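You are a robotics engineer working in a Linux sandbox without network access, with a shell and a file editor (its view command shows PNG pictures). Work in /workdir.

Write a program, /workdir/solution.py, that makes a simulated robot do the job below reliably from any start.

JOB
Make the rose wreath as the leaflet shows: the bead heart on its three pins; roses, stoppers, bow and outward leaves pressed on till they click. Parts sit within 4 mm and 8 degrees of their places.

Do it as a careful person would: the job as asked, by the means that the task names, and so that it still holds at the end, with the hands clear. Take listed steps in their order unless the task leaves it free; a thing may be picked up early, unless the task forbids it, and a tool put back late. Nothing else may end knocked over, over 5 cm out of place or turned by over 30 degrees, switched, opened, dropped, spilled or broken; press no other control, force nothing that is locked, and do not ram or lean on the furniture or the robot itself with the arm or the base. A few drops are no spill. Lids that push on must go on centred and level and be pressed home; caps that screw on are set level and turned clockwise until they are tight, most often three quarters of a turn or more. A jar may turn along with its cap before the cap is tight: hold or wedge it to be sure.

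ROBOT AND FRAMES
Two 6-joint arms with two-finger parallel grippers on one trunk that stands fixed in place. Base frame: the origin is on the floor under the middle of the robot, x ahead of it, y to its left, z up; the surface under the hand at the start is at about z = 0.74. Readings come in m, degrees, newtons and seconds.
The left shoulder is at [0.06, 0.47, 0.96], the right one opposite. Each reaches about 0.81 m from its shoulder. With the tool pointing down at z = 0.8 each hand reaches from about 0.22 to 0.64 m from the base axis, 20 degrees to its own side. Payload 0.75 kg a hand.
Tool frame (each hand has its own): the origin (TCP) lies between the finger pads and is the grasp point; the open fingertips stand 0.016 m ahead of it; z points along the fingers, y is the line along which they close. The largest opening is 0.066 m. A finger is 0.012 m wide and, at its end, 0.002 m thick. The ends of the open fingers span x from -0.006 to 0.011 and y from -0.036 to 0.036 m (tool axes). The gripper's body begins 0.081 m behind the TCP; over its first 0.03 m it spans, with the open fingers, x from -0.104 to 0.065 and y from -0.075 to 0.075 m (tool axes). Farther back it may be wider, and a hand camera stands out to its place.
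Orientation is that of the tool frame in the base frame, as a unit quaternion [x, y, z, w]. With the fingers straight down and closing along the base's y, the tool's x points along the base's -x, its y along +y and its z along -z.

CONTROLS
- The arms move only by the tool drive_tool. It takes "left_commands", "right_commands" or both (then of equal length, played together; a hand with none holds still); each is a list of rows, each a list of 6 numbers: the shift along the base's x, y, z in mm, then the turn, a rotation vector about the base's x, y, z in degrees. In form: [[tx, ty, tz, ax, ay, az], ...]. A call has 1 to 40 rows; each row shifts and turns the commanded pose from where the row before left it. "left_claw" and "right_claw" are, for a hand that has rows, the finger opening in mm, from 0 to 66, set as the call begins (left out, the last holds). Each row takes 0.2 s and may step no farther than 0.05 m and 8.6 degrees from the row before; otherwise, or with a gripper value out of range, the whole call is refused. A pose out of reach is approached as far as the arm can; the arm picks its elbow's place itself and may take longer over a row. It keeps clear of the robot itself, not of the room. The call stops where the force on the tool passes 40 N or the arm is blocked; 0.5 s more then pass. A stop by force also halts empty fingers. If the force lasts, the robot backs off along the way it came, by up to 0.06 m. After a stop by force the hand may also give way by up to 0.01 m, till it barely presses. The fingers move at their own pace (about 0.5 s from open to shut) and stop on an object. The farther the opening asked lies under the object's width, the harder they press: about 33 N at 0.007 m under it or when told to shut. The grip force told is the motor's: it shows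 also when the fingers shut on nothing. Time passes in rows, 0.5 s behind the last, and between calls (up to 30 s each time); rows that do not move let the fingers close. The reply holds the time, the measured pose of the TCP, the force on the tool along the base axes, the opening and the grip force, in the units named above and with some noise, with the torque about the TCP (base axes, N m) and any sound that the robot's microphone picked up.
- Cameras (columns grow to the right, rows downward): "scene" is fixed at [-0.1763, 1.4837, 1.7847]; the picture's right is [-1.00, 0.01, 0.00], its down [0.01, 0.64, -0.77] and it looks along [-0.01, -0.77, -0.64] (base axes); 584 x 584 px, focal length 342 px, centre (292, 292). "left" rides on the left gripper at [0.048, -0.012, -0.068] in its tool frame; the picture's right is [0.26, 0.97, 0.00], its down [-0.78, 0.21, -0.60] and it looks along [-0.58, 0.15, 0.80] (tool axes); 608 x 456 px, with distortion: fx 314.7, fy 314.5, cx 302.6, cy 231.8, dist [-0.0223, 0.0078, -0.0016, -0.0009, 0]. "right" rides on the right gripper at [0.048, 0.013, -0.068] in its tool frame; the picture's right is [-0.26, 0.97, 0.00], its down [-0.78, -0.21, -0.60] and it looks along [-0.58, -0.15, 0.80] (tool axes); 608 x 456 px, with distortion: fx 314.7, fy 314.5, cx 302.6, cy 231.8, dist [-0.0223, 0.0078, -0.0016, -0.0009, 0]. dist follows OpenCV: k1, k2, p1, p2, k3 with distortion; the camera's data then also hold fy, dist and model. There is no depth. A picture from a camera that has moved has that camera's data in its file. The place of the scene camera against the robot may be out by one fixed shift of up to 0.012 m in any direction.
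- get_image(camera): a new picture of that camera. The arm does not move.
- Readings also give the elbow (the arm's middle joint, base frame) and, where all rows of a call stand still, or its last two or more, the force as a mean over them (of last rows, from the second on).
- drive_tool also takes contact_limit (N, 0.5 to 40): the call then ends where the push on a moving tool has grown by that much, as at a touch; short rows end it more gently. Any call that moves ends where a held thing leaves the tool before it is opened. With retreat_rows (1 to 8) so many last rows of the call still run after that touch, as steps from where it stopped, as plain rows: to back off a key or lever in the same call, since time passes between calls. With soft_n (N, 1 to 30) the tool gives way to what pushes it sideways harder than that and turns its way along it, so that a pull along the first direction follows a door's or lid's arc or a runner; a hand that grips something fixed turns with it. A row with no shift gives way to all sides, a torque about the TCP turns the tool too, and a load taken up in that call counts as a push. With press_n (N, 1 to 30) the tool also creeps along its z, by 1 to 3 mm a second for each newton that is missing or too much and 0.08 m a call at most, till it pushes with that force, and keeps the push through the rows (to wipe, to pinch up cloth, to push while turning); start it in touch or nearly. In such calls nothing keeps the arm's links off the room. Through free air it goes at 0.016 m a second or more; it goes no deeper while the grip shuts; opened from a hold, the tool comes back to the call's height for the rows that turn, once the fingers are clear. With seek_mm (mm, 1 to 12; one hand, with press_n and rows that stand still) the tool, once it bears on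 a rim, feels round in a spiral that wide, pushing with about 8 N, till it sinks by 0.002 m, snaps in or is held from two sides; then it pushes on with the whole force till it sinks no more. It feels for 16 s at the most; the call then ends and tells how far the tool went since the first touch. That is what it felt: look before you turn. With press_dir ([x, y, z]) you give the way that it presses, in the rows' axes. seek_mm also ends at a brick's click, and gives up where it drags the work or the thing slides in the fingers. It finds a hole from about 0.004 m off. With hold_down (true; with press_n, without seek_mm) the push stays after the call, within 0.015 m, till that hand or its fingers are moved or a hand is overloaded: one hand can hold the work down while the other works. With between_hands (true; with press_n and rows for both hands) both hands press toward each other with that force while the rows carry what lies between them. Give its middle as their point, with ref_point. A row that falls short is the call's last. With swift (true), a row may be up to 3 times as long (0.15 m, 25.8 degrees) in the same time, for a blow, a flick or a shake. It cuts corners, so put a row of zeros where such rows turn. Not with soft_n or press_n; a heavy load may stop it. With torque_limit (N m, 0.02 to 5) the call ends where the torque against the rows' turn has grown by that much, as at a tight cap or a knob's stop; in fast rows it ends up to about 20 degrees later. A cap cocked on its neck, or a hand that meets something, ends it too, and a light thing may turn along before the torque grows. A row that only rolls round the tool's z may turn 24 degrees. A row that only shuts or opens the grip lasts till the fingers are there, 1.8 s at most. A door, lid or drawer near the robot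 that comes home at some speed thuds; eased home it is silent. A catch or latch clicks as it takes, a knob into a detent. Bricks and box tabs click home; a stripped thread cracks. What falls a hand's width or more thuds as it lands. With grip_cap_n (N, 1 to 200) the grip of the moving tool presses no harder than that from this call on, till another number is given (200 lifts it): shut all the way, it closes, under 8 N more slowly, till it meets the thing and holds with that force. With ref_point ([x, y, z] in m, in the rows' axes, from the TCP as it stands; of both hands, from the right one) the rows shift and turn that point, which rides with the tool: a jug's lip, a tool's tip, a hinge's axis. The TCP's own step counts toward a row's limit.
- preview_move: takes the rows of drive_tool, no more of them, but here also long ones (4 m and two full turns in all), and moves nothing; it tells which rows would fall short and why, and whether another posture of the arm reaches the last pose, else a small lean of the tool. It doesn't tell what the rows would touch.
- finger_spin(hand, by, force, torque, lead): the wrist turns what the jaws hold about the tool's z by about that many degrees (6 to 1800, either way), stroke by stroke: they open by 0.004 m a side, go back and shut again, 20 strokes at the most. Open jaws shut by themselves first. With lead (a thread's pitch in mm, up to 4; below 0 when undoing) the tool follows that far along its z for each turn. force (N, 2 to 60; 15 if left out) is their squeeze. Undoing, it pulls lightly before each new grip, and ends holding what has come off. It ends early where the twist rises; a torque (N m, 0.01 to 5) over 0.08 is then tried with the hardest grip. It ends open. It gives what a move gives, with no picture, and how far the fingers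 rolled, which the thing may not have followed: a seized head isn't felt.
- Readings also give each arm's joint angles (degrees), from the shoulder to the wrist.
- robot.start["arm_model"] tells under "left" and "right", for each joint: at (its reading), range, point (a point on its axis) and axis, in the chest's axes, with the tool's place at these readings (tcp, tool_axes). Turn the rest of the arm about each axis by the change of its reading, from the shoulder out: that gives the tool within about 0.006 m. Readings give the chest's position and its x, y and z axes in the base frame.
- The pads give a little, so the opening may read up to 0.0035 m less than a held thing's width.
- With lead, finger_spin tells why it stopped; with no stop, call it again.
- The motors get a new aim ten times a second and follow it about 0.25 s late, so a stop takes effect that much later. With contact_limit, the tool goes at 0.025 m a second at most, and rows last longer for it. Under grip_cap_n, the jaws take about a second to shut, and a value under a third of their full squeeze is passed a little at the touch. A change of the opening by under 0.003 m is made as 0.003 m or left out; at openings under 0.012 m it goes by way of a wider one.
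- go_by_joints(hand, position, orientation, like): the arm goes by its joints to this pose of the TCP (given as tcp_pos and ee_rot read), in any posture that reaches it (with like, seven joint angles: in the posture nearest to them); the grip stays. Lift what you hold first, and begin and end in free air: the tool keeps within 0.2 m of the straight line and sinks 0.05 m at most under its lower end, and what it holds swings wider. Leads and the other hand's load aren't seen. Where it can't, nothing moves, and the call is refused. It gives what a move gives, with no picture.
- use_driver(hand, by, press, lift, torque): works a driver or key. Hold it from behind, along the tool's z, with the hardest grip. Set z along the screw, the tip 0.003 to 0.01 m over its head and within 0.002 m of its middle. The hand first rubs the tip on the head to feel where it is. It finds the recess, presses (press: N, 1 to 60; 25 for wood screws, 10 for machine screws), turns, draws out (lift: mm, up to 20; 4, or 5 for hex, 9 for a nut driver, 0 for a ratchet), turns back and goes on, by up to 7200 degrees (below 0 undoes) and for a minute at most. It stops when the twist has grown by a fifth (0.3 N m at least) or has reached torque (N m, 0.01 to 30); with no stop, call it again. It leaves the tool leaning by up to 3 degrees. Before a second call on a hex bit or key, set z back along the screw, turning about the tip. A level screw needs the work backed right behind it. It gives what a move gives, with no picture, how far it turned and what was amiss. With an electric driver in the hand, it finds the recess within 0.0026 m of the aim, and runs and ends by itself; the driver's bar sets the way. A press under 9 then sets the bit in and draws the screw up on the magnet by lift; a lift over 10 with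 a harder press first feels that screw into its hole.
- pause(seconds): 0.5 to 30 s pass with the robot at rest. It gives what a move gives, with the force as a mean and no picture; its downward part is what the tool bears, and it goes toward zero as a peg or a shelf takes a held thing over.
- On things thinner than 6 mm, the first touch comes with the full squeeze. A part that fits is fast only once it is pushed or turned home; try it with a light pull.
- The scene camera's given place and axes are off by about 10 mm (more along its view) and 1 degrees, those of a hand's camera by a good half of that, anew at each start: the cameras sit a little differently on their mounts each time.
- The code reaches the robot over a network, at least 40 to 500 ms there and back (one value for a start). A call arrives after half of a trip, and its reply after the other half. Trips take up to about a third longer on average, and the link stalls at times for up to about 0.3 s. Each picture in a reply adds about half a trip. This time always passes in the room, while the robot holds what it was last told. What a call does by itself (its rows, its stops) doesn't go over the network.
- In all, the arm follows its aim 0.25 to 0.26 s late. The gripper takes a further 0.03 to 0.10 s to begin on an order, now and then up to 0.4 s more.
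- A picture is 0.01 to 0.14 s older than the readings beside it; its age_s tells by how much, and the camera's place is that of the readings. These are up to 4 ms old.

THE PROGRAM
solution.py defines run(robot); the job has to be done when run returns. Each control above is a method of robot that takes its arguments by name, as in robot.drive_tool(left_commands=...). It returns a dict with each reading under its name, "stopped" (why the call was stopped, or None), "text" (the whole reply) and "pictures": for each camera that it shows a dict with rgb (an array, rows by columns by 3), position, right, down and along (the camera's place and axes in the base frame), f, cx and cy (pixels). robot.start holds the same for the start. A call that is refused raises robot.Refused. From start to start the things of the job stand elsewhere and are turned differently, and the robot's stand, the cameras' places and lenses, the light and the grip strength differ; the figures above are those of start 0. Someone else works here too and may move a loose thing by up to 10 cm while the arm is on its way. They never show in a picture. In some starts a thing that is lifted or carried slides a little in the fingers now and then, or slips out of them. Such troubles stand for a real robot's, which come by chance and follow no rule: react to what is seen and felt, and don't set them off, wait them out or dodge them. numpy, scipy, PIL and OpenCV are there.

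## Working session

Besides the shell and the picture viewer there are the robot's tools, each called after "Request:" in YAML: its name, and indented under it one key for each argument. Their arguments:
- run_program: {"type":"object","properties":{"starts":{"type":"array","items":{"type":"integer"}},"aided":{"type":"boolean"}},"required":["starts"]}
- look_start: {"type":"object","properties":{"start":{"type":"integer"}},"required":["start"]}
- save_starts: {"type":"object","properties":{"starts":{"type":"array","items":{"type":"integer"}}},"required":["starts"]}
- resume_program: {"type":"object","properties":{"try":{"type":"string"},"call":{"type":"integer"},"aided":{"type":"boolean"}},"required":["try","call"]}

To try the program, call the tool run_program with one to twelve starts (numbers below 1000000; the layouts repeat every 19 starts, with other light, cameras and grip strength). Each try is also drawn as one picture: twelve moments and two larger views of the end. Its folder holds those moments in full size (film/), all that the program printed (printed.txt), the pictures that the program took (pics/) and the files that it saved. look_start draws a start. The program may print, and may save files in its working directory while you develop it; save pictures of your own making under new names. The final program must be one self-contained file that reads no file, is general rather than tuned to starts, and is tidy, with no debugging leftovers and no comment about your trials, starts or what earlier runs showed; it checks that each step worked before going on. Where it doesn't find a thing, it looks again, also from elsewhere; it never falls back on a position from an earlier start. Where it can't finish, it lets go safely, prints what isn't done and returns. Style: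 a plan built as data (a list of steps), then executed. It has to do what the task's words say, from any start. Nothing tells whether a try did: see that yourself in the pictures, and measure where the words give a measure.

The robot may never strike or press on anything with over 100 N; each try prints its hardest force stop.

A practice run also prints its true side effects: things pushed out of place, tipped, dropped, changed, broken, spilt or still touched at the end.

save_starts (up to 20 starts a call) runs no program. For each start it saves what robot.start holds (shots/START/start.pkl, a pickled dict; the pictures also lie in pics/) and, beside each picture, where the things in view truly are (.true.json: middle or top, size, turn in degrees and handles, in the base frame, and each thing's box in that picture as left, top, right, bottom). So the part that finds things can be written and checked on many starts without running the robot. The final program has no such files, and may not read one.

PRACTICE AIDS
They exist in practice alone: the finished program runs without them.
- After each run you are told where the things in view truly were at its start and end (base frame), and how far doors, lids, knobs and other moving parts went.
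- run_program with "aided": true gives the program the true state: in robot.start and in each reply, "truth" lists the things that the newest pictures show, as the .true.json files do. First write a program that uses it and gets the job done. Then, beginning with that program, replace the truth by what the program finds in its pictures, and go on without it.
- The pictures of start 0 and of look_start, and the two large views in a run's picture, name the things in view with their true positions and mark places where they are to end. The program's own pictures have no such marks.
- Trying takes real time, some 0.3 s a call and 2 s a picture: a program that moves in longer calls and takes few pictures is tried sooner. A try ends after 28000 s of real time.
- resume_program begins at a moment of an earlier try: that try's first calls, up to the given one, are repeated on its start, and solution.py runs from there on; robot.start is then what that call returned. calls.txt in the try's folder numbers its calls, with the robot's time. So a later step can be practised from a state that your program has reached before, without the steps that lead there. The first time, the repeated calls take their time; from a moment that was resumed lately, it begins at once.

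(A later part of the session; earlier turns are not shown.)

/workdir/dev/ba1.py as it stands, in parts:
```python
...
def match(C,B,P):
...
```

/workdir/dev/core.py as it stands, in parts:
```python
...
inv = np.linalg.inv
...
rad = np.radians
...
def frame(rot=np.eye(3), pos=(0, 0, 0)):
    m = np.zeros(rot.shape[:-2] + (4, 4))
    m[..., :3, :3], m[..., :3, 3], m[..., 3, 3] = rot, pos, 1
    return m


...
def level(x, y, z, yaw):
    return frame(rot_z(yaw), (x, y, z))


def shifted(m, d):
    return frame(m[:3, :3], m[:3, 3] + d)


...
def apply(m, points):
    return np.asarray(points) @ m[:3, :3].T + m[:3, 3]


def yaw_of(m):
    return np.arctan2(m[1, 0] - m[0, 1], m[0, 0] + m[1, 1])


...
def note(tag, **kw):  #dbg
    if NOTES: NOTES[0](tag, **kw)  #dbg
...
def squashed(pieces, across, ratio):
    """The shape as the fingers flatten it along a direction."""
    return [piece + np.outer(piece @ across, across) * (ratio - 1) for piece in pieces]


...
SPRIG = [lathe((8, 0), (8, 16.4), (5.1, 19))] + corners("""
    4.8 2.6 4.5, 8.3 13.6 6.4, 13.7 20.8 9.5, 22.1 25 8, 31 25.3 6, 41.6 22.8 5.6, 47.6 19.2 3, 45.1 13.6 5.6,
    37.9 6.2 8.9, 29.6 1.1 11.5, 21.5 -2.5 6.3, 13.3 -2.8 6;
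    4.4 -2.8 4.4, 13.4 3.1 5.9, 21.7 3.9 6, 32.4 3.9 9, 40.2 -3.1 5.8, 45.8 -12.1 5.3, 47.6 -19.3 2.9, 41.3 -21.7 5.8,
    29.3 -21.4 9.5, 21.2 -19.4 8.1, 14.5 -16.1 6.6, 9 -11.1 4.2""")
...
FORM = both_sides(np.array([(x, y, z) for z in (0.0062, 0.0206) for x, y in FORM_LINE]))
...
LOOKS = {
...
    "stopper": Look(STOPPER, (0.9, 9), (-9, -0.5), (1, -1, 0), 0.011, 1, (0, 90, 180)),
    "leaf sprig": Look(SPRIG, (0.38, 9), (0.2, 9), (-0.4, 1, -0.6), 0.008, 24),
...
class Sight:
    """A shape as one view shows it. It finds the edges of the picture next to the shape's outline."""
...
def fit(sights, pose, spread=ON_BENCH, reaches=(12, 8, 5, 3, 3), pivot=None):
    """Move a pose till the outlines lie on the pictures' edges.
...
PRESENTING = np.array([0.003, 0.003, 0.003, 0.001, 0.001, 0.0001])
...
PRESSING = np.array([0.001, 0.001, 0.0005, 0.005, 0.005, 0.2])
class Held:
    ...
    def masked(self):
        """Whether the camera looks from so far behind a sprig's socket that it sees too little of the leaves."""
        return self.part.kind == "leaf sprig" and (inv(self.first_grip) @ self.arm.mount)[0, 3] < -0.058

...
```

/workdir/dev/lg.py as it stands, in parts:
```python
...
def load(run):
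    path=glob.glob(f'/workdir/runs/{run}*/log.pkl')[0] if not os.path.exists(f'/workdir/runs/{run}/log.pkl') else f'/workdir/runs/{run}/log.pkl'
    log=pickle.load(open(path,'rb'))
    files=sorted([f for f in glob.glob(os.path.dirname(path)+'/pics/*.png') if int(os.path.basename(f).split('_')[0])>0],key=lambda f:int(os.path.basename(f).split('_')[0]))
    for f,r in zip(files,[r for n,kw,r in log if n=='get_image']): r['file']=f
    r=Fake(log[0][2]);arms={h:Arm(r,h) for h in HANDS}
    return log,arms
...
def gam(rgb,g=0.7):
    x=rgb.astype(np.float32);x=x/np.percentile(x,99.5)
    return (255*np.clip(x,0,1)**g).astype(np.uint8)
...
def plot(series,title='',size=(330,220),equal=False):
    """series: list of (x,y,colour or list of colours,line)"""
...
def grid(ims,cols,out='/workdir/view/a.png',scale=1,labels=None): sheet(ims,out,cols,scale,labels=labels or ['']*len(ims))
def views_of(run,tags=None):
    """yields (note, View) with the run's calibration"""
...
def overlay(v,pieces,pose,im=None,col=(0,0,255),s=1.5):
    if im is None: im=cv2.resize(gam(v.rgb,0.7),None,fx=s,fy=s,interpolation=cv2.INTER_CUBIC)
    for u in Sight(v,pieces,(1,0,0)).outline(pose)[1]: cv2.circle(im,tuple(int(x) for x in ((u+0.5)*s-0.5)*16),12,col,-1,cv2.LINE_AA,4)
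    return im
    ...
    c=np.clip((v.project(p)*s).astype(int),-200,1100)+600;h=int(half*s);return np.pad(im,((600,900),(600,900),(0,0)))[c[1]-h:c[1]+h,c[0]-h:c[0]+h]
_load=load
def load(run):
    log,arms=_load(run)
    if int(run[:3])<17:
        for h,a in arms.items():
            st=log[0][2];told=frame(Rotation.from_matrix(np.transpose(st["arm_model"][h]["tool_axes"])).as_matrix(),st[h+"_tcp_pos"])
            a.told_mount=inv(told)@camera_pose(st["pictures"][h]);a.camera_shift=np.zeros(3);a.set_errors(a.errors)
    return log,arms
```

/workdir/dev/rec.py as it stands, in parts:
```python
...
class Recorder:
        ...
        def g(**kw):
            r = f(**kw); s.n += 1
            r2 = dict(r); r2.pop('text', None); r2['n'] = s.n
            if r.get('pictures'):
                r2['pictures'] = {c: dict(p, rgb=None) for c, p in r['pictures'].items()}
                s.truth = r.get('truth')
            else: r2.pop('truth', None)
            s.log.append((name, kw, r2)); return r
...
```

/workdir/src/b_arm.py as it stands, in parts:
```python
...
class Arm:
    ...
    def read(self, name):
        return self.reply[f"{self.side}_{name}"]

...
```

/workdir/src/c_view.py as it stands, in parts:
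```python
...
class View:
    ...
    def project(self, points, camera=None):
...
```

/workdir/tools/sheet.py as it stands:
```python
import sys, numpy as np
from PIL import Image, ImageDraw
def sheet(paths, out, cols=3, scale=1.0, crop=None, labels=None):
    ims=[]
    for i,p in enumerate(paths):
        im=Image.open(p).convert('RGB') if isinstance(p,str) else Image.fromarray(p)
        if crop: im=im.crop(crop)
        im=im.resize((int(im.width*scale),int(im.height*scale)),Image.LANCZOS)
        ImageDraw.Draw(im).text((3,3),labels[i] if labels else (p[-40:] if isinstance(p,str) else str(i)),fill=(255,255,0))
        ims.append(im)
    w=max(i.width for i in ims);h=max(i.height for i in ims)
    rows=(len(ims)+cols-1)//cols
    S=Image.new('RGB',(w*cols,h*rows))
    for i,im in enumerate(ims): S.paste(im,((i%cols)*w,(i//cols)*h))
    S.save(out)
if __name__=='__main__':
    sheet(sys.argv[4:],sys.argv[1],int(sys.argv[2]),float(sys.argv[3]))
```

```bash
cd /workdir && sed -n 200,302p src/h_bench.py; grep -n "leaf sprig \[140.7, -97.9\]" -A16 runs/026_start83/out.txt | cut -c1-190
```

```text
    def survey(self):
        """Look over the whole bench, and list the loose parts and whatever else is in the way."""
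        views, aside = [], (0, 0.04, -0.04)[self.surveys % 3]
        self.surveys += 1
        for arm in self.arms[::-1]:
            for x, y, lean in SURVEY_VIEWS[arm.side]:
                pose = tool_pose((x, y + aside * np.sign(y), 1.03), rad(-12) * np.sign(y), rad(lean))
                self.travel(arm, pose, rest=3, claw=0.066)
                note("survey")  #dbg
                views.append(arm.look())
        self.find_form(views)
        self.parts = self.placed
        for view in views:
            view.hide(self.cover(view, self.placed))
        self.take_stock(views)
        self.map_clutter(views)
        say("survey", {k: [(p.pose[:2, 3] * 1e3).round().astype(int).tolist() + ['?'] * (not p.sure) for p in self.parts if p.kind == k and p.slot is None] for k in STOCK}, None if self.leaflet is None else self.leaflet[:2, 3], len(self.clutter))  #dbg

    def take_stock(self, views):
        """Add the likeliest candidates till each kind is complete.

        Last come mere strays, and those that lie far off or off the work mat or have given trouble there before."""
        mat = BENCH.plan(views, [view.tinted((-0.2, 0.14), (-0.08, 0.08)) - 0.5 for view in views], 0)[0] > 0
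        mat = cv2.morphologyEx(mat.astype(np.uint8), cv2.MORPH_OPEN, disc(15))
        away = cv2.distanceTransform(1 - mat, cv2.DIST_L2, 5) * CELL

        def off_mat(part):
            return away[BENCH.cells(part.middle)] > 0.07

        def doubt(part):
            failures = sum(other.kind == part.kind and norm(other.middle - part.middle) < 0.02 for other in self.doubts)
            far = min(norm((part.middle - arm.shoulder)[:2]) for arm in self.arms) > 0.7
            return failures + (not part.sure) + 2 * far + 4 * off_mat(part)

        found = {kind: self.candidates(views, kind, BENCH, 0.6) for kind in STOCK}
        for doubtful, (kind, count) in itertools.product((False, True), STOCK.items()):
            if doubtful and self.count(kind) < count and is_round(kind):
                found[kind] += [part for part in self.strays(views, kind) if not off_mat(part)]
            for part in sorted(found[kind], key=doubt):
                if self.count(kind) < count and (doubtful or not doubt(part)) and self.is_new(part):
                    part.sure = not doubtful or not is_round(kind) or off_mat(part)
                    self.parts.append(part)

    def count(self, kind):
        return sum(part.kind == kind for part in self.parts)

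    def unknown(self, view):
        """Mask of the pixels that show neither the mat, nor the form, nor a listed part."""
        known = cv2.dilate(self.cover(view, self.parts) | view.cover(FORM, self.form), disc(13))
        return (1 - view.tinted(*MAT_TINTS)) * (1 - known)

    def strays(self, views, kind):
        """Unlisted things with a kind's size and some of its colour: they may be parts that have tipped over."""
        look, masks = LOOKS[kind], [self.unknown(view) for view in views]
        total, count = BENCH.plan(views, [mask - 0.5 for mask in masks], look.plane / 1.4)
        masks = [mask * view.tinted(look.warm, look.green) for mask, view in zip(masks, views)]
        coloured = BENCH.plan(views, masks, look.plane / 1.4)[0]
        share = blur(coloured / np.maximum(count, 1), 0.3 * GRASPS[kind].width / CELL)
        matches = [(score * min(share[BENCH.cells(pose[:3, 3])], 0.3), pose)
                   for score, pose in best_matches(BENCH, total / np.maximum(count, 1), stencils(kind), 0.5)]
        say("   strays", kind, [(np.round(s, 3), (p[:2, 3] * 1e3).round().tolist()) for s, p in sorted(matches, key=lambda match: -match[0])[:5]])  #dbg
        return [Part(kind, pose, False) for score, pose in sorted(matches, key=lambda match: -match[0]) if score > 0.03]

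    def is_new(self, part, without=None):
        """Whether no listed loose part is at this place already. Others may lie inside the bead heart."""
        rivals = [other for other in self.others(without)
                  if other.slot is None and (other.kind == "bead heart") == (part.kind == "bead heart")]
        return all(norm(part.middle - other.middle) > (0.034 if "rose" in other.kind else 0.022) for other in rivals)

    def candidates(self, views, kind, area, least):
        """Upright parts of a kind that stand free of the form, the likeliest first."""
        look, found = LOOKS[kind], []
        form = hull(apply(self.form, np.vstack(FORM) * 0.93)[:, :2])
        for group in [views] if kind == "bead heart" else [[view] for view in views]:
            matches = spot(group, kind, area, least * (0.7 if kind == "bead heart" else 1))
            sights = [Sight(view, look.pieces, look.mix) for view in group] if matches else []
            for score, pose in matches:
                if look.turns > 1:
                    pose, quality, _ = fit(sights, pose, reaches=(12, 6, 4))
                    score *= quality
                if score > 0.6 * least and cv2.pointPolygonTest(form, pose[:2, 3].tolist(), False) < 0:
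                    found.append((score, Part(kind, pose)))
        return [part for _, part in sorted(found, key=lambda match: -match[0])]

    def map_clutter(self, views):
        """Map the bare mat. The leaflet is told by its long front edge; other unknown things count as obstacles."""
        total, count = BENCH.plan(views, [view.tinted(*MAT_TINTS) for view in views], 0)
        self.bare = cv2.morphologyEx((total > 0.5).astype(np.uint8), cv2.MORPH_OPEN, disc(3))
        strip, patterns = box((0, 24), (-500 * LEAFLET_WIDTH, 500 * LEAFLET_WIDTH), (0,)), []
        for yaw in rad(np.arange(-24, 25, 2)):
            inner = footprint([strip], yaw)
            band = cv2.dilate(inner | footprint([strip - (0.024, 0, 0)], yaw), np.ones((1, 17))) - inner
            patterns.append((yaw, (inner / inner.sum() - band / band.sum()).astype(np.float32)))
        matches = best_matches(BENCH, (0.5 - self.bare) * (count > 0), patterns, 0.5)
        farthest = BENCH.points[-1, 0, 0] - 0.1
        self.leaflet = next((pose for _, pose in matches if self.form[0, 3] < pose[0, 3] < farthest), None)
        strange = BENCH.plan(views, [self.unknown(view) for view in views], 0)[0]
        ground = cv2.morphologyEx(1 - self.bare, cv2.MORPH_OPEN, np.ones((65, 65)))
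        clutter = cv2.erode(((strange > count - 0.5) & (count > 0) & (ground == 0)).astype(np.uint8), disc(5))
        self.clutter = [(x, y, 0.007, 0.05) for x, y in BENCH.points[::4, ::4][clutter[::4, ::4] > 0]]


271:leaf sprig [140.7, -97.9] left from [243.72, 328.56] cost 9.01 lean 0.0 via [260.0, 148.0] call 694
272-   inspect [-1.48, -1.3] 0.94 152
273-   at [0.41, 0.36, 0.1] 1 
274-   shut [0.72, -0.38, 0.76] [-0.07, -0.33, -1.2] 0.85 w 11.1 g 27.3 grip [3.37, 0.02, 21.64]
275-   roll -0.03 0.91
276-   held [-0.09, 0.13, 0.56] [-0.0, 0.0, 0.04] q 0.91 0.9 192 w 11.1
277-   set [-0.67, 1.02, 0.39]
278:leaf sprig [140.7, -97.9] left from [259.33, 149.02] cost 5.05 lean 27.0 via None call 712
279-   inspect [0.18, -1.41] 0.91 96
280-   at [-0.54, 0.09, -0.03] 1 
281-   shut [-0.42, -0.56, 0.03] [-0.0, 0.02, 0.23] 0.33 w 11.1 g 27.2 grip [8.1, 0.64, 20.17]
282-   roll 2.19 [0.5, 0.56, 0.65, 0.74, 0.79, 0.83, 0.8, 0.72, 0.63, 0.56]
283-   held [-0.0, 0.15, 0.18] [-0.97, 0.01, -1.96] q 0.88 0.87 31 w 11.1
284-   held [-0.02, 0.2, 0.15] [-0.97, 0.01, -1.96] q 0.77 0.81 31 w 11.1
285-   form [0.92, 1.49] -0.24 q 0.84 122
286-     near [-0.37, 0.19, 21.46] rot [0.2, 0.2, 0.1] F [-5.8, 7.4, 1.2] 
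287-     in [1.3, -0.74, 9.78] rot [-0.1, 0.1, 0.0] F [-5.4, 7.1, 2.4] 
288-     down [3.54, -3.31, 6.04] rot [-0.6, -0.2, 0.0] F [-1.4, 0.5, 2.9] 
289-     press 4 [1.48, -2.02, -0.41] rot [-0.7, 0.4, 0.1] F [-1.1, 1.8, 4.4] snap
290-   form [-0.9, -0.15] -0.22 q 0.71 11
291-   points 7.38 [1.77, -0.81, 0.24] q 0.88 87
292-leaf sprig [39.3, 150.1] left from [240.21, 231.62] cost 1.23 lean 8.0 via None call 748
293-   inspect [0.54, -0.12] 0.94 138
294-   at [0.27, -0.43, 0.36] 1 
```

```bash
cd /workdir && python3 - <<'E'
s=open('dev/lg.py').read()
open('dev/lg.py','w').write(s[:s.index('_load=load')])
E
python3 dev/build.py dev/rec.py dev/e8.py; cat /tmp/a.py; cat dev/rec.py | head -70; cat src/e_shapes.py
```

```text
import re,glob,sys,numpy as np
num=lambda l:[float(x) for x in re.findall(r'-?\d+\.\d+',l)]
for f in sorted(glob.glob(f'/workdir/runs/{sys.argv[1]}*/out.txt')):
    T=open(f).read()
    for i,b in enumerate(re.split(r'\n(?=(?:red rose|cream rose|pink rose|stopper|leaf sprig|bow|bead heart) \[)',T)[1:]):
        L=b.split('\n');P=[num(l) for l in L if l.startswith('   points')]
        if P and (P[0][0]>2.2 or '[140.7, -97.9]' in L[0]):
            m=re.match(r'(\w+).* (\[.*?\]) (left|right) from (\[.*?\]) cost ([\d.]+) lean ([\d.]+)',L[0])
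            H=[num(l) for l in L if l.startswith(('   held','   shut'))];R=[num(l)[3:6] for l in L if 'rot [' in l]
            print(f.split('/')[-2][9:],m[1],m[2],m[3][0],'c',m[5],'l',m[6],'err',P[0][0],'q',P[0][4],'|',' '.join(f'{np.linalg.norm(h[3:6]):.1f}q{h[6]:.2f}' for h in H),'| rot',R[0],R[-1],len(R))
import pickle, time, os
np.set_printoptions(precision=4, suppress=True, linewidth=200)
class Recorder:
    def __init__(s, robot):
        s._r = robot; s.start = robot.start; s.Refused = robot.Refused; s.log = [('start', {}, robot.start)]; s.n = 0; s.truth = None
    def __getattr__(s, name):
        f = getattr(s._r, name)
        def g(**kw):
            r = f(**kw); s.n += 1
            r2 = dict(r); r2.pop('text', None); r2['n'] = s.n
            if r.get('pictures'):
                r2['pictures'] = {c: dict(p, rgb=None) for c, p in r['pictures'].items()}
                s.truth = r.get('truth')
            else: r2.pop('truth', None)
            s.log.append((name, kw, r2)); return r
        return g
    def note(s, tag, **kw): s.log.append(('note', dict(kw, tag=tag), {}))
    def save(s): pickle.dump(s.log, open('log.pkl', 'wb'))
def this_start(): return int(os.getcwd().split('start')[-1].split('_')[0])
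real_run = run
def run(robot):
    import sys, traceback
    robot = Recorder(robot); NOTES.append(robot.note); out = sys.stdout; sys.stdout = open('out.txt', 'w', buffering=1); t0 = time.time()
    try: go(robot)
    except BaseException:
        traceback.print_exc(file=sys.stdout); print(traceback.format_exc()[-200:], file=out)
    finally:
        print('END cpu', time.process_time(), 'wall', time.time() - t0, 'calls', robot.n)
        sys.stdout.close(); sys.stdout = out; robot.save()
# ---------------------------------------------------------------- shapes
# A shape is a list of convex pieces, each given by its corners. A part's frame lies at the mouth of its socket.

def corners(text):
    """Lists of points from millimetres: points are parted by commas, lists by semicolons."""
    return [np.array([point.split() for point in piece.split(",")], float) / 1000 for piece in text.split(";")]


def lathe(*rings):
    return np.vstack([circle(radius / 1000, z / 1000, 16) for radius, z in rings])


def both_sides(*pieces):
    return [piece * (1, side, 1) for piece in pieces for side in (1, -1)]


def squashed(pieces, across, ratio):
    """The shape as the fingers flatten it along a direction."""
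    return [piece + np.outer(piece @ across, across) * (ratio - 1) for piece in pieces]


PETALS = corners("""
    18.8 19.1 21.8, 11.8 23.9 22.4, 6.7 28.7 21.6, 2.9 29.7 22.7, -1.4 28 25, -6.1 22.8 25.5;
    17 -20.1 26.2, 23 -16.2 23.1, 25.8 -14 24, 27.7 -11 25.7, 27.8 -7.1 26.8, 24.8 -1.3 25.9;
    -2.9 -20.7 29.3, 5.7 -20.2 35.6, 10.2 -23.6 27.3, 13.9 -23 27.6, 19.2 -18.7 25.6, 19 -14 27.8;
    -23 -1.1 27.1, -21 -7.3 29.1, -18.5 -12.3 28.9, -21.3 -15.2 20.2, -18.6 -18.4 21.7, -11 -19.7 21.1;
    -5.5 24.8 30.1, -12.4 25.5 25.6, -16.4 23.7 24.5, -16.3 15.7 33.4, -20.9 13.5 26.9, -23.9 6.9 28.5;
    -20 14.8 26, -23 9.9 27.7, -24.1 5 30.7, -24.5 0.4 22.5, -22.1 -5.5 27.1, -20.5 -11.9 26.8;
    20.4 -9.4 33.6, 21.3 -8.3 33.6, 26.9 -1.1 29.7, 27.1 2.1 28.4, 25.6 5 29.4, 21.8 10.6 27.2;
    20.2 6 29.6, 22.2 9.6 27.9, 18.2 20.2 21.6, 17.1 17.5 27.3, 9 19.5 34.8, 6.5 21.5 30.6;
    -18.6 -14.7 27.4, -14.7 -21.4 29.5, -12.2 -23.4 30.9, -8.6 -23.9 31.8, -3.4 -22.7 32.4, 2 -20.3 32.3;
    -11.3 16.7 36.2, -17 18.8 29.1, -23 10.3 26.7, -24.7 3.6 30.4, -18.8 -1 33.2, -17.7 -7.4 31.9;
    -1.4 -17.8 36.4, 4.3 -22 31.4, 10.2 -22.4 31.5, 14.7 -16.4 36.8, 17.3 -12.1 36.2, 17.6 -5.9 36.6;
    11.9 17.5 36.8, 6.6 20.4 32.5, -0.6 21.4 32.5, -9.5 25.5 28.1, -12.1 19.7 32.2, -12.4 13.1 34.8""")
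BLOOM = [lathe((15.2, 13.1), (19.9, 22)), lathe((10, 30), (15.4, 38.5), (8.5, 42))]
ROSE = [np.vstack([petal, petal.mean(0) * (0.2, 0.2, 0) + (0, 0, 0.0142)]) for petal in PETALS] + BLOOM
CALYX, CALYX_TINTS = [lathe((10.5, 0), (14.5, 9))], ((0.1, 9), (0.19, 9))
STOPPER = [lathe((7, 0), (8.7, 2.9), (8.7, 14.5), (6.6, 18.7))]
SPRIG = [lathe((8, 0), (8, 16.4), (5.1, 19))] + corners("""
    4.8 2.6 4.5, 8.3 13.6 6.4, 13.7 20.8 9.5, 22.1 25 8, 31 25.3 6, 41.6 22.8 5.6, 47.6 19.2 3, 45.1 13.6 5.6,
    37.9 6.2 8.9, 29.6 1.1 11.5, 21.5 -2.5 6.3, 13.3 -2.8 6;
    4.4 -2.8 4.4, 13.4 3.1 5.9, 21.7 3.9 6, 32.4 3.9 9, 40.2 -3.1 5.8, 45.8 -12.1 5.3, 47.6 -19.3 2.9, 41.3 -21.7 5.8,
    29.3 -21.4 9.5, 21.2 -19.4 8.1, 14.5 -16.1 6.6, 9 -11.1 4.2""")
BOW = [lathe((8.8, 0), (8.8, 17.9), (5.9, 20.7))] + both_sides(*corners("""
    3 6.5 9.9, -2 5 8.5, 3 7 7, -2 7 7, 11 42 9, -15 42 10, 10.9 39 15.5, -15 40 15, 11.5 38 4, -15 38 6, 7.2 25 14,
    -9.5 24 15, 7 26 3.5, -7 27 3.5;
    -5 1 4, -3.1 5.7 3.7, -39.9 30.2 3.5, -35.3 18.8 5.8;
    -5.1 -1.4 5.3, -3 4 4, -36.8 19.4 4.7, -46.3 11.1 2.5"""))
BEAD_LINE, = corners("""
    -103.6 0, -94.9 11.7, -84 22.2, -73.2 32.6, -62.4 42.9, -51.5 53.4, -40.6 63.8, -29.7 74.2, -18.8 84.7, -8 95,
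    2.9 105.5, 14.2 115.5, 26.8 123.5, 40.9 128.5, 55.6 130.7, 70.6 129.6, 84.9 125.2, 98.1 118.1, 109.4 108.1,
    118.4 96.2, 124.8 82.7, 127.9 68, 127.9 53.1, 125 38.2, 118.7 24.5, 109.8 12.5, 102.4 0""")
BEAD_MIDDLES = np.array([(x, y, 0.009) for x, y in np.vstack([BEAD_LINE, BEAD_LINE[-2:0:-1] * (1, -1)])])
BEAD = lathe(*[(7.2 * np.cos(a), 7.2 * np.sin(a)) for a in rad([-72, -36, 0, 36, 72])])
BEADS = [BEAD + middle for middle in BEAD_MIDDLES]
FORM_LINE, = corners("""
    -141 0, -136.1 7.2, -88.9 51.9, -43.5 96, 5.5 142.9, 15 151.4, 34.1 162.2, 59.8 168.4, 89.7 166.1, 117.9 154,
    138.9 134.8, 152.1 112.9, 159.1 85.8, 157.3 56.8, 150.4 40.1, 138.3 11, 133.7 0""")
FORM = both_sides(np.array([(x, y, z) for z in (0.0062, 0.0206) for x, y in FORM_LINE]))

# How a thing looks: its shape, the ranges of its tints, the mix of red, green and blue in which it stands out,
# the height of its widest level, in how many turns it is looked for, and the tilts at which it can come to rest.
Look = namedtuple("Look", "pieces warm green mix plane turns tilts", defaults=[(0,)])
ROSE_TILTS = (0, 62, 98, 136, 180)
LOOKS = {
    "red rose": Look(ROSE, (1.0, 9), (-9, -0.55), (1, -1, 0), 0.028, 1, ROSE_TILTS),
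    "cream rose": Look(ROSE, (0.3, 0.95), (-0.03, 0.19), (1, 0, -1), 0.028, 1, ROSE_TILTS),
    "pink rose": Look(ROSE, (0.26, 1.05), (-0.3, -0.035), (1, -0.3, -0.7), 0.028, 1, ROSE_TILTS),
    "stopper": Look(STOPPER, (0.9, 9), (-9, -0.5), (1, -1, 0), 0.011, 1, (0, 90, 180)),
    "leaf sprig": Look(SPRIG, (0.38, 9), (0.2, 9), (-0.4, 1, -0.6), 0.008, 24),
    "bow": Look(BOW, (0.45, 0.9), (-0.52, -0.27), (1, -1, 0), 0.007, 36),
    "bead heart": Look(BEADS, (0.2, 0.6), (-0.06, 0.09), (1, 0, -0.6), 0.009, 120),
    "form": Look(FORM, (0.28, 9), (-9, 9), (1, 0, -1), 0.018, 72),
}
```

```bash
cd /workdir && ls runs/026_start83 | head -20; cat > /tmp/leaf.py <<'E'
import sys;sys.path.insert(0,'/workdir/dev')
from lg import *
import re
from multiprocessing import Pool
def one(run):
    try: vs,arms,form=views_of(run,['shut','hover','presented','left','carried'])
    except Exception as e: return []
    out=[];cur={}
    for v in vs:
        if v.note.get('kind')!='leaf sprig': continue
        t=v.note['tag']
        if t=='hover': cur={'run':run}
        if t=='carried': cur.setdefault('carried',[]).append(v)
        else: cur[t]=v
        if t=='left': out.append(cur)
    return out
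if __name__=='__main__':
    runs=[os.path.basename(d) for d in sorted(glob.glob('/workdir/runs/02[2-6]_start*'))]
    R=[]
    for r in runs:
        R+=[c for c in one(r) if 'presented' in c]
    print(len(R))
    pickle.dump(R,open('/tmp/masked.pkl','wb'))
E
time python3 /tmp/leaf.py; grep -h -B3 -A3 "roll.*\[" runs/02[2-6]_start*/out.txt | grep -c "roll"
```

```text
calls.txt
film
film.png
log.pkl
out.txt
pics
printed.txt
solution.py
46
46
real	0m33.914s
user	0m31.866s
sys	0m1.703s
```

```bash
cd /workdir && cat > /tmp/leaf2.py <<'E'
import sys;sys.path.insert(0,'/workdir/dev')
from lg import *
import re
num=lambda l:[float(x) for x in re.findall(r'-?\d+\.\d+',l)]
rows=[]
for run in [os.path.basename(d) for d in sorted(glob.glob('/workdir/runs/02[2-6]_start*'))]:
    try: vs,arms,form=views_of(run,['final'])
    except Exception as e: continue
    if not vs: continue
    form=vs[0].note['form']
    T=open(f'/workdir/runs/{run}/out.txt').read()
    blocks=re.split(r'\n(?=(?:red rose|cream rose|pink rose|stopper|leaf sprig|bow|bead heart) \[)',T)[1:]
    for kind,slot in vs[0].note['slots']:
        if kind!='leaf sprig' or slot is None: continue
        errs=[]
        for v in vs:
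            f=fit([Sight(v,FORM,LOOKS['form'].mix)],form,np.array([0.003,0.003,1e-5,1e-4,1e-4,0.01]),(8,5,3,3)).pose
            r=fit([Sight(v,SPRIG,LOOKS[kind].mix)],f@slot,PRESSING)
            if r.quality>0.7 and r.seen>25: errs.append(np.degrees(yaw_of(inv(f@slot)@r.pose)))
        key='leaf sprig [%.1f, %.1f]'%tuple(slot[:2,3]*1e3)
        b=[b for b in blocks if b.startswith(key) and '   points' in b]
        if not b or not errs: continue
        L=b[-1].split('\n');m=re.match(r'.* (\[.*?\]) (left|right) from (\[.*?\]) cost ([\d.]+) lean ([\d.]+)',L[0])
        rolls=[(num(l)[0],'[' in l) for l in L if l.startswith('   roll')]
        shut=[num(l) for l in L if l.startswith('   shut')][0]
        pts=[num(l) for l in L if l.startswith('   points')][0]
        moves=np.array([num(l)[:6] for l in L if 'rot [' in l])
        rows.append(dict(run=run,slot=m[1],arm=m[2],lean=float(m[5]),err=np.median(errs),errs=errs,pts=pts[0],rolls=rolls,shut=shut,moves=moves,masked=any(r[1] for r in rolls)))
pickle.dump(rows,open('/tmp/leafrows.pkl','wb'))
for r in rows:
    if r['masked']: print(r['run'][:3],r['run'][9:],r['slot'],r['arm'][0],r['lean'],'err %.1f'%r['err'],'pts',r['pts'],'roll',r['rolls'][-1][0],'shut q',r['shut'][6],'turn',r['shut'][5],'g',r['shut'][8],'grip',r['shut'][9:12],len(r['moves']))
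e=np.array([r['err'] for r in rows if not r['masked']]);print(len(e),e.mean(),e.std(),abs(e).max())
e=np.array([r['err'] for r in rows if r['masked']]);print(len(e),e.mean(),e.std(),abs(e).max())
E
python3 /tmp/leaf2.py
```

```text
022 43 [140.7, 97.9] l 16.0 err -1.3 pts 0.83 roll -5.76 shut q 0.72 turn -2.43 g 32.9 grip [4.63, 0.38, 21.48] 9
022 43 [140.7, -97.9] l 27.0 err -6.6 pts 5.44 roll 9.25 shut q 0.85 turn 0.72 g 33.4 grip [6.64, 0.83, 21.85] 4
022 43 [39.3, -150.1] l 22.0 err 1.5 pts 0.59 roll 8.06 shut q 0.69 turn -1.78 g 33.0 grip [7.33, 0.67, 20.01] 4
022 52 [39.3, 150.1] l 16.0 err 1.2 pts 1.94 roll -2.06 shut q 0.65 turn -0.56 g 32.9 grip [3.26, 0.19, 21.65] 3
022 52 [140.7, 97.9] l 16.0 err 0.1 pts 0.56 roll -0.16 shut q 0.88 turn 0.74 g 32.9 grip [4.37, 0.14, 21.24] 4
022 52 [140.7, -97.9] l 27.0 err -2.0 pts 0.95 roll -2.47 shut q 0.85 turn 1.59 g 32.7 grip [6.71, 0.17, 21.28] 4
022 54 [140.7, -97.9] l 27.0 err -1.6 pts 0.42 roll 1.51 shut q 0.8 turn 0.95 g 31.9 grip [4.6, 0.29, 21.37] 5
022 54 [140.7, 97.9] l 16.0 err 0.6 pts 0.92 roll -1.25 shut q 0.73 turn -4.63 g 32.0 grip [3.81, -0.01, 22.99] 8
022 54 [39.3, -150.1] l 27.0 err 0.9 pts 0.4 roll 6.22 shut q 0.89 turn -1.77 g 32.2 grip [8.62, 0.15, 20.42] 6
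023 20 [140.7, 97.9] l 16.0 err -1.4 pts 0.77 roll 4.01 shut q 0.84 turn 0.99 g 29.0 grip [4.36, 0.3, 21.74] 4
023 26 [140.7, 97.9] l 16.0 err -1.2 pts 0.03 roll 0.24 shut q 0.79 turn 0.28 g 33.2 grip [6.22, 0.56, 21.77] 4
023 26 [140.7, -97.9] l 27.0 err -2.0 pts 1.07 roll 4.82 shut q 0.75 turn 2.22 g 33.4 grip [6.5, 0.47, 21.08] 6
023 41 [140.7, -97.9] l 27.0 err -1.0 pts 0.09 roll -5.42 shut q 0.72 turn 0.26 g 25.2 grip [5.93, 0.38, 21.85] 8
023 41 [140.7, 97.9] l 16.0 err 0.4 pts 0.67 roll -2.98 shut q 0.88 turn 1.92 g 25.0 grip [6.34, 0.27, 21.99] 5
023 43 [140.7, 97.9] l 16.0 err -0.4 pts 0.18 roll -3.12 shut q 0.72 turn -1.94 g 33.4 grip [4.09, 0.58, 21.41] 4
023 43 [140.7, -97.9] l 27.0 err -2.6 pts 2.09 roll 10.56 shut q 0.83 turn -0.46 g 32.8 grip [7.9, 0.55, 21.61] 4
024 56 [140.7, -97.9] l 27.0 err -2.1 pts 0.93 roll 1.99 shut q 0.91 turn 1.03 g 27.4 grip [7.63, 0.57, 20.86] 5
024 58 [140.7, 97.9] l 16.0 err -1.1 pts 1.12 roll -0.67 shut q 0.84 turn 0.24 g 33.0 grip [4.51, 0.16, 22.2] 4
024 58 [140.7, -97.9] r 8.0 err -0.8 pts 0.53 roll -2.97 shut q 0.68 turn 0.75 g 33.2 grip [3.06, -0.36, 22.36] 6
024 59 [140.7, -97.9] l 22.0 err -2.6 pts 1.06 roll 2.17 shut q 0.86 turn -0.19 g 32.7 grip [6.57, 0.16, 21.73] 4
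024 60 [140.7, -97.9] l 27.0 err -2.5 pts 3.68 roll 4.01 shut q 0.59 turn 0.63 g 28.7 grip [6.72, 0.18, 20.99] 5
024 61 [140.7, -97.9] l 27.0 err -1.1 pts 0.25 roll 2.38 shut q 0.77 turn 0.42 g 31.1 grip [7.72, 0.2, 19.64] 4
024 62 [140.7, -97.9] l 27.0 err -5.2 pts 5.44 roll 0.78 shut q 0.5 turn 1.59 g 33.0 grip [6.42, 0.15, 21.19] 6
024 63 [140.7, -97.9] l 27.0 err -1.4 pts 1.23 roll 0.7 shut q 0.8 turn 1.62 g 26.5 grip [6.67, 0.23, 21.19] 6
024 64 [140.7, -97.9] l 27.0 err -1.9 pts 0.75 roll -1.37 shut q 0.72 turn -2.05 g 30.0 grip [6.23, 0.55, 20.99] 4
024 65 [140.7, -97.9] l 27.0 err -1.1 pts 1.24 roll 2.03 shut q 0.66 turn -2.73 g 31.0 grip [6.34, -0.33, 20.98] 5
024 66 [140.7, -97.9] l 27.0 err -1.3 pts 2.48 roll 1.63 shut q 0.67 turn 2.13 g 33.3 grip [6.36, 0.02, 20.99] 4
024 67 [140.7, -97.9] l 27.0 err -2.0 pts 1.68 roll 1.25 shut q 0.83 turn 2.92 g 33.1 grip [5.88, 0.1, 20.93] 7
025 57 [140.7, -97.9] l 8.0 err -1.4 pts 1.52 roll 0.24 shut q 0.61 turn -0.52 g 24.7 grip [3.24, 0.09, 22.15] 14
025 68 [140.7, -97.9] l 27.0 err -1.3 pts 2.08 roll 2.25 shut q 0.71 turn 0.43 g 32.4 grip [8.14, 0.2, 21.47] 5
025 70 [140.7, -97.9] l 27.0 err -1.2 pts 1.44 roll 1.4 shut q 0.81 turn 1.56 g 32.6 grip [8.1, 0.3, 21.03] 4
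025 71 [140.7, -97.9] l 27.0 err -2.0 pts 1.7 roll 0.99 shut q 0.87 turn 1.23 g 29.4 grip [7.81, -0.04, 21.35] 4
025 72 [140.7, -97.9] l 27.0 err -0.3 pts 0.1 roll -1.18 shut q 0.86 turn -0.62 g 32.7 grip [9.22, -0.09, 21.05] 4
025 74 [140.7, -97.9] l 27.0 err -1.3 pts 1.6 roll 2.74 shut q 0.71 turn 1.89 g 28.7 grip [5.88, 0.35, 19.14] 5
025 75 [140.7, -97.9] l 27.0 err -0.1 pts 0.09 roll 1.79 shut q 0.48 turn 0.37 g 32.7 grip [5.56, 0.1, 21.79] 4
025 78 [140.7, -97.9] l 22.0 err -2.7 pts 3.04 roll 2.07 shut q 0.85 turn 2.78 g 32.9 grip [4.73, 0.1, 22.36] 6
026 69 [140.7, -97.9] l 27.0 err -1.8 pts 3.27 roll 2.18 shut q 0.88 turn 1.19 g 32.6 grip [9.31, 0.45, 22.2] 6
026 76 [140.7, -97.9] l 8.0 err 0.5 pts 0.85 roll -0.25 shut q 0.54 turn -0.02 g 33.0 grip [3.25, 0.4, 21.93] 5
026 79 [140.7, -97.9] l 27.0 err -0.9 pts 1.97 roll -1.36 shut q 0.78 turn 2.41 g 32.8 grip [6.94, -0.28, 22.17] 5
026 80 [140.7, -97.9] l 27.0 err -0.2 pts 1.53 roll -0.48 shut q 0.74 turn 0.18 g 28.2 grip [8.47, 0.18, 20.18] 4
026 81 [140.7, -97.9] l 27.0 err -6.2 pts 5.19 roll -0.05 shut q 0.57 turn 2.29 g 33.0 grip [6.52, 0.49, 20.42] 5
026 83 [140.7, -97.9] l 27.0 err -7.7 pts 7.38 roll 2.19 shut q 0.33 turn 0.23 g 27.2 grip [8.1, 0.64, 20.17] 4
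026 84 [140.7, -97.9] l 27.0 err -0.5 pts 2.8 roll 2.85 shut q 0.68 turn 0.14 g 31.5 grip [7.11, 0.1, 20.3] 4
026 85 [140.7, -97.9] l 27.0 err -2.1 pts 1.98 roll 3.64 shut q 0.69 turn -1.02 g 32.7 grip [6.08, -0.19, 20.6] 4
026 86 [140.7, -97.9] l 27.0 err -2.6 pts 2.66 roll 1.77 shut q 0.81 turn 1.5 g 33.2 grip [8.39, 0.45, 21.65] 5
026 87 [140.7, -97.9] l 27.0 err 1.9 pts 1.59 roll -0.39 shut q 0.66 turn -0.12 g 32.9 grip [7.14, 0.19, 21.13] 4
102 -0.14920766566141455 1.6836641592032902 4.575123059041533
46 -1.4814080444165998 1.891565614325586 7.658088875537464
```

```bash
cd /workdir && cat > /tmp/leaf3.py <<'E'
import sys;sys.path.insert(0,'/workdir/dev')
from lg import *
R=pickle.load(open('/tmp/masked.pkl','rb'));rows=pickle.load(open('/tmp/leafrows.pkl','rb'))
ims=[];labels=[]
for run in ('024_start62','026_start81','026_start83','026_start80'):
    c=[c for c in R if c['run']==run and c['left'].note['slot'][1,3]<-0.05 and c['left'].note['slot'][0,3]>0.1][-1]
    r=[r for r in rows if r['run']==run and r['slot']=='[140.7, -97.9]'][0]
    v=c['presented'];g=v.note['grip'];tool=v.note['tool'];g=shifted(g,(0,-g[1,3],0))
    im=None
    for roll,col in ((r['rolls'][-1][0],(0,0,255)),(r['rolls'][-1][0]+r['err'],(255,0,0))):
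        start=g@level(0,0,0,rad(roll));pieces=squashed(SPRIG,start[1,:3],0.75)
        f=fit([Sight(v,pieces,LOOKS['leaf sprig'].mix)],tool@start,PRESENTING,(8,5,3),tool@frame(pos=g[:3,3]))
        print(run,roll,f.quality,(f.pose-tool@start)[:3,3]*1e3)
        im=overlay(v,pieces,f.pose,im,col,3)
    u=(v.project(apply(tool@g,(0.02,0,0.008)))*3).astype(int)
    ims.append(np.pad(im,((300,300),(300,300),(0,0)))[u[1]+150:u[1]+450,u[0]+150:u[0]+450])
    for w in (c['shut'],c['carried'][-1],c['left']):
        ims.append(cv2.resize(gam(w.rgb)[:400,100:500],(300,300)))
grid(ims,4)
E
python3 /tmp/leaf3.py
```

```text
024_start62 0.78 0.7854012683189413 [0.0694 0.9782 0.2702]
024_start62 -4.423538680803076 0.678193193709455 [1.4042 0.2647 0.6769]
026_start81 -0.05 0.7052637769259384 [-2.9865  0.9434 -2.4362]
026_start81 -6.211999173420755 0.5307663661621952 [-0.6275  0.6369 -2.2478]
026_start83 2.19 0.7206821659476944 [-0.5769 -0.5029 -0.6609]
026_start83 -5.468088875537465 0.5925785627285433 [ 1.4733 -1.9376 -0.1016]
026_start80 -0.48 0.7639655199511975 [-0.0361  0.2018 -0.2   ]
026_start80 -0.7240758720026106 0.7609023715673642 [ 0.075   0.2537 -0.2065]
```

View /workdir/view/a.png

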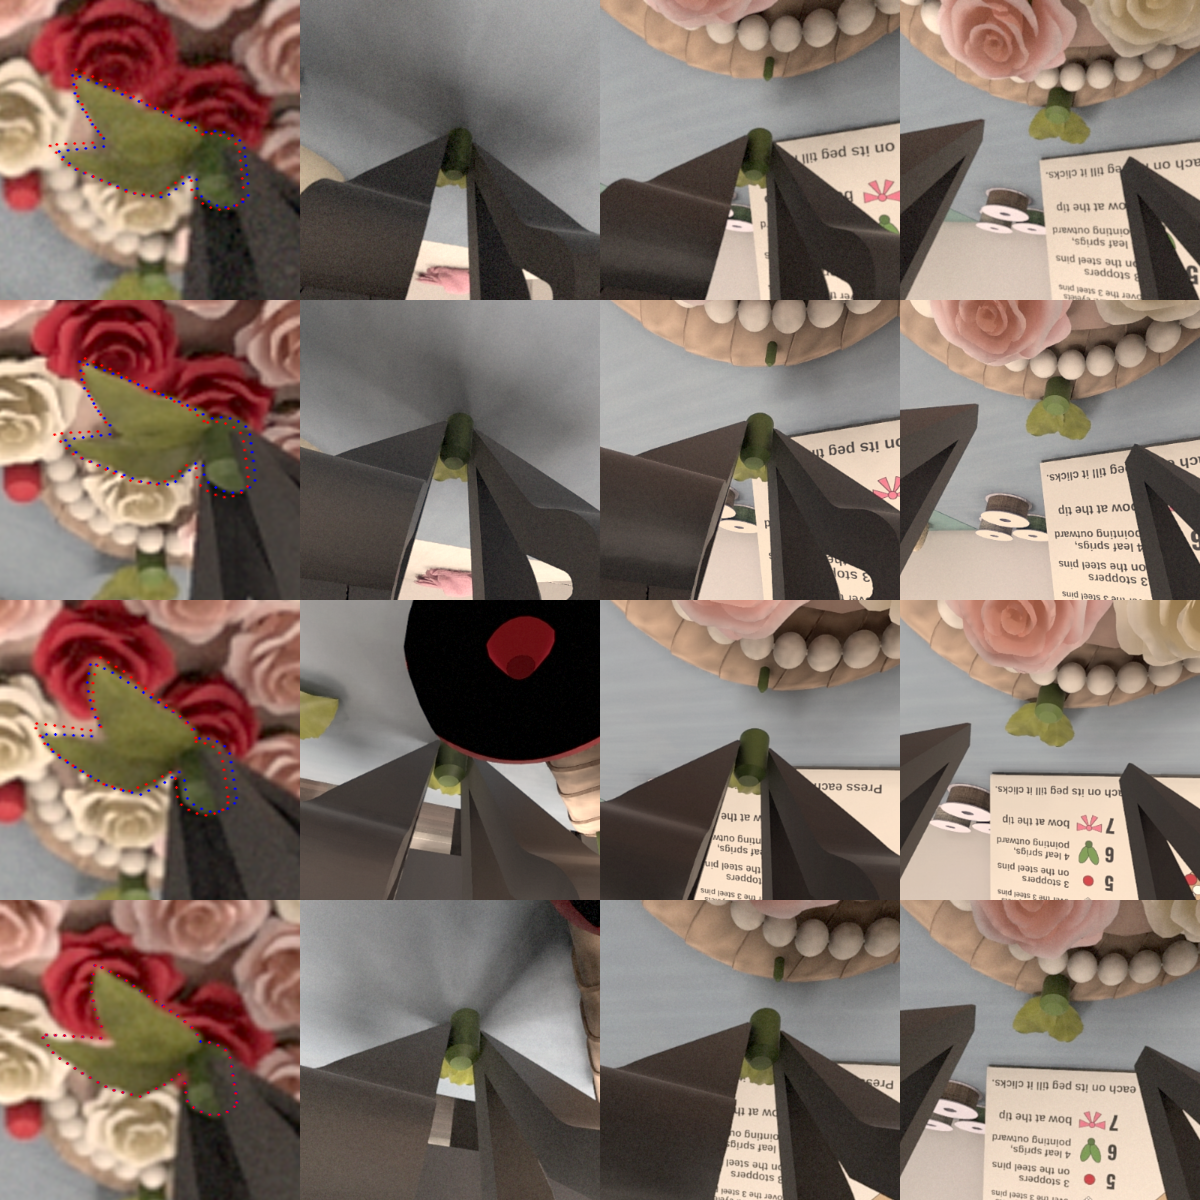

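```bash
cd /workdir && cat > /tmp/leaf4.py <<'E'
import pickle,numpy as np
rows=pickle.load(open('/tmp/leafrows.pkl','rb'))
np.set_printoptions(precision=1,suppress=True,linewidth=220)
for r in sorted([r for r in rows if r['masked'] and r['slot']=='[140.7, -97.9]' and r['lean']>20],key=lambda r:r['err']):
    m=r['moves'];b=np.radians(-47);rad_=m[:,0]*np.cos(b)+m[:,1]*np.sin(b);tan=-m[:,0]*np.sin(b)+m[:,1]*np.cos(b)
    print(r['run'][:3],r['run'][9:],'%5.1f'%r['err'],'g',r['shut'][8],' '.join('(%.1f %.1f z%.0f)'%(a,t,z) for a,t,z in zip(rad_,tan,m[:,2])))
E
python3 /tmp/leaf4.py
```

```text
026 83  -7.7 g 27.2 (-0.4 -0.1 z21) (1.4 0.4 z10) (4.8 0.3 z6) (2.5 -0.3 z-0)
022 43  -6.6 g 33.4 (1.2 0.1 z24) (-0.5 -0.3 z7) (-1.1 0.9 z2) (-1.4 0.5 z1)
026 81  -6.2 g 33.0 (-1.1 0.4 z20) (0.2 0.1 z11) (-3.1 -0.4 z3) (-3.3 -1.0 z2) (-4.6 -0.3 z0)
024 62  -5.2 g 33.0 (-0.3 0.3 z20) (0.6 0.2 z11) (-0.5 -0.3 z7) (-0.1 -0.5 z2) (-0.7 -0.3 z1) (-1.9 -0.6 z0)
025 78  -2.7 g 32.9 (0.1 0.1 z21) (0.3 0.0 z10) (-1.2 0.3 z5) (-1.0 0.6 z1) (-1.7 0.6 z1) (-1.8 0.6 z-1)
026 86  -2.6 g 33.2 (-0.6 2.1 z19) (1.2 0.3 z12) (-1.3 -0.7 z7) (-1.4 -1.0 z3) (-0.8 -1.0 z1)
024 59  -2.6 g 32.7 (1.1 -0.5 z23) (0.5 0.5 z8) (1.4 0.5 z2) (1.0 0.3 z1)
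023 43  -2.6 g 32.8 (-2.7 -0.5 z16) (0.5 -0.0 z8) (1.2 -0.3 z3) (0.9 -0.7 z2)
024 60  -2.5 g 28.7 (-1.1 -1.0 z19) (0.5 -0.3 z13) (-1.0 -0.6 z5) (-0.2 -0.8 z4) (-0.3 -0.7 z3)
026 85  -2.1 g 32.7 (-1.1 -1.0 z19) (0.4 0.2 z9) (0.9 0.2 z3) (0.9 0.2 z2)
024 56  -2.1 g 27.4 (2.1 0.6 z26) (3.1 -0.1 z14) (-0.8 -0.8 z5) (-0.2 -0.7 z3) (0.3 -0.7 z2)
025 71  -2.0 g 29.4 (-1.0 2.1 z17) (0.3 0.1 z7) (0.0 -0.2 z2) (0.8 0.1 z2)
024 67  -2.0 g 33.1 (0.2 -0.2 z25) (1.4 -0.1 z12) (-0.9 -0.0 z7) (-1.3 0.1 z2) (-0.6 -0.0 z2) (-1.3 -0.1 z2) (-2.5 -0.2 z1)
023 26  -2.0 g 33.4 (-0.6 0.1 z21) (1.1 0.1 z11) (-2.4 0.9 z4) (-3.2 0.9 z2) (-2.7 1.0 z0) (-3.9 0.7 z-0)
022 52  -2.0 g 32.7 (0.1 -0.2 z22) (-0.0 -0.0 z9) (0.0 -0.1 z3) (0.4 0.1 z1)
024 64  -1.9 g 30.0 (0.4 0.1 z21) (0.9 -0.3 z10) (3.0 -0.3 z6) (0.5 -1.2 z0)
026 69  -1.8 g 32.6 (-1.7 0.6 z20) (0.2 -0.2 z11) (-0.9 -0.7 z6) (-0.6 -1.1 z2) (-1.2 -1.0 z1) (-1.7 -1.1 z0)
022 54  -1.6 g 31.9 (0.6 0.2 z25) (3.4 -0.1 z14) (-2.0 0.2 z6) (-0.3 -0.2 z6) (-2.4 0.1 z0)
024 63  -1.4 g 26.5 (-0.5 -1.2 z21) (1.5 0.3 z10) (2.0 0.4 z3) (1.2 0.8 z1) (0.6 0.5 z0) (-1.2 0.5 z-0)
025 74  -1.3 g 28.7 (2.9 0.8 z25) (-1.5 1.9 z17) (-0.4 0.0 z6) (0.5 0.3 z3) (-0.3 0.0 z1)
024 66  -1.3 g 33.3 (-1.1 0.2 z19) (0.3 -0.0 z9) (-0.2 -0.1 z2) (-0.1 -0.1 z0)
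025 68  -1.3 g 32.4 (0.2 0.8 z25) (0.0 -0.1 z11) (-4.0 -1.2 z3) (-3.0 -1.2 z3) (-3.8 -1.2 z2)
025 70  -1.2 g 32.6 (-1.4 -0.0 z18) (1.0 0.0 z9) (1.4 0.0 z2) (1.4 -0.1 z1)
024 65  -1.1 g 31.0 (0.2 0.4 z21) (2.9 0.4 z14) (1.1 -0.1 z7) (2.7 0.0 z3) (2.2 0.1 z2)
024 61  -1.1 g 31.1 (1.8 -0.1 z24) (1.4 0.2 z9) (2.2 0.8 z1) (1.8 0.6 z-0)
023 41  -1.0 g 25.2 (-3.6 0.4 z15) (1.4 0.6 z20) (2.7 0.3 z13) (0.7 -0.0 z10) (1.6 -0.3 z4) (0.7 0.2 z1) (0.4 -0.1 z1) (-1.0 -0.3 z-0)
026 79  -0.9 g 32.8 (1.2 -0.4 z23) (-0.4 -0.1 z8) (-0.7 0.1 z3) (-0.7 0.1 z2) (-0.5 -0.1 z2)
026 84  -0.5 g 31.5 (-1.7 -0.0 z19) (0.1 -0.3 z6) (0.4 -0.2 z3) (0.1 -0.4 z2)
025 72  -0.3 g 32.7 (1.8 -0.0 z24) (0.1 1.1 z8) (0.6 0.8 z1) (-0.5 1.0 z-0)
026 80  -0.2 g 28.2 (-0.7 -0.9 z21) (1.2 0.3 z10) (-0.1 -0.1 z4) (0.5 0.4 z0)
025 75  -0.1 g 32.7 (-1.6 -0.5 z18) (0.2 1.0 z7) (1.2 1.0 z1) (0.8 1.3 z0)
026 87   1.9 g 32.9 (-2.0 -0.5 z19) (-0.7 0.4 z6) (0.1 0.5 z3) (-0.0 0.3 z1)
```

```bash
cd /workdir && cat > /tmp/leaf5.py <<'E'
import sys;sys.path.insert(0,'/workdir/dev')
from lg import *
rows=pickle.load(open('/tmp/leafrows.pkl','rb'))
for run in sorted({r['run'] for r in rows}):
    log,arms=load(run);last=None;first=None
    for n,kw,r in log:
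        if n=='note' and kw.get('kind')=='leaf sprig':
            if kw['tag']=='hover': first=None
            if kw['tag'] in('presented','carried') and first is None: first=kw['grip']
            if kw['tag']=='carried': last=kw['grip']
            if kw['tag']=='left':
                key='[%.1f, %.1f]'%tuple(kw['slot'][:2,3]*1e3)
                for q in rows:
                    if q['run']==run and q['slot']==key: q['grip']=last;q['first']=first
def ang(g):
    y=inv(g)[:3,1];return (np.degrees(np.arctan2(y[1],y[0])))%180-90
pickle.dump(rows,open('/tmp/leafrows.pkl','wb'))
M=[r for r in rows if r['masked']];U=[r for r in rows if not r['masked']]
ims=[]
for S,t in((M,'masked'),(U,'open')):
    th=np.array([ang(r['grip']) for r in S]);f=np.array([ang(r['first']) for r in S]);e=np.array([r['err'] for r in S])
    ims+=[plot([(th,e,'red')],t+' err vs finger angle in part',(560,300)),plot([(f,th-f,'blue')],t+' roll vs first angle',(560,300))]
grid(ims,2)
E
python3 /tmp/leaf5.py
```

```text
(no output)
```

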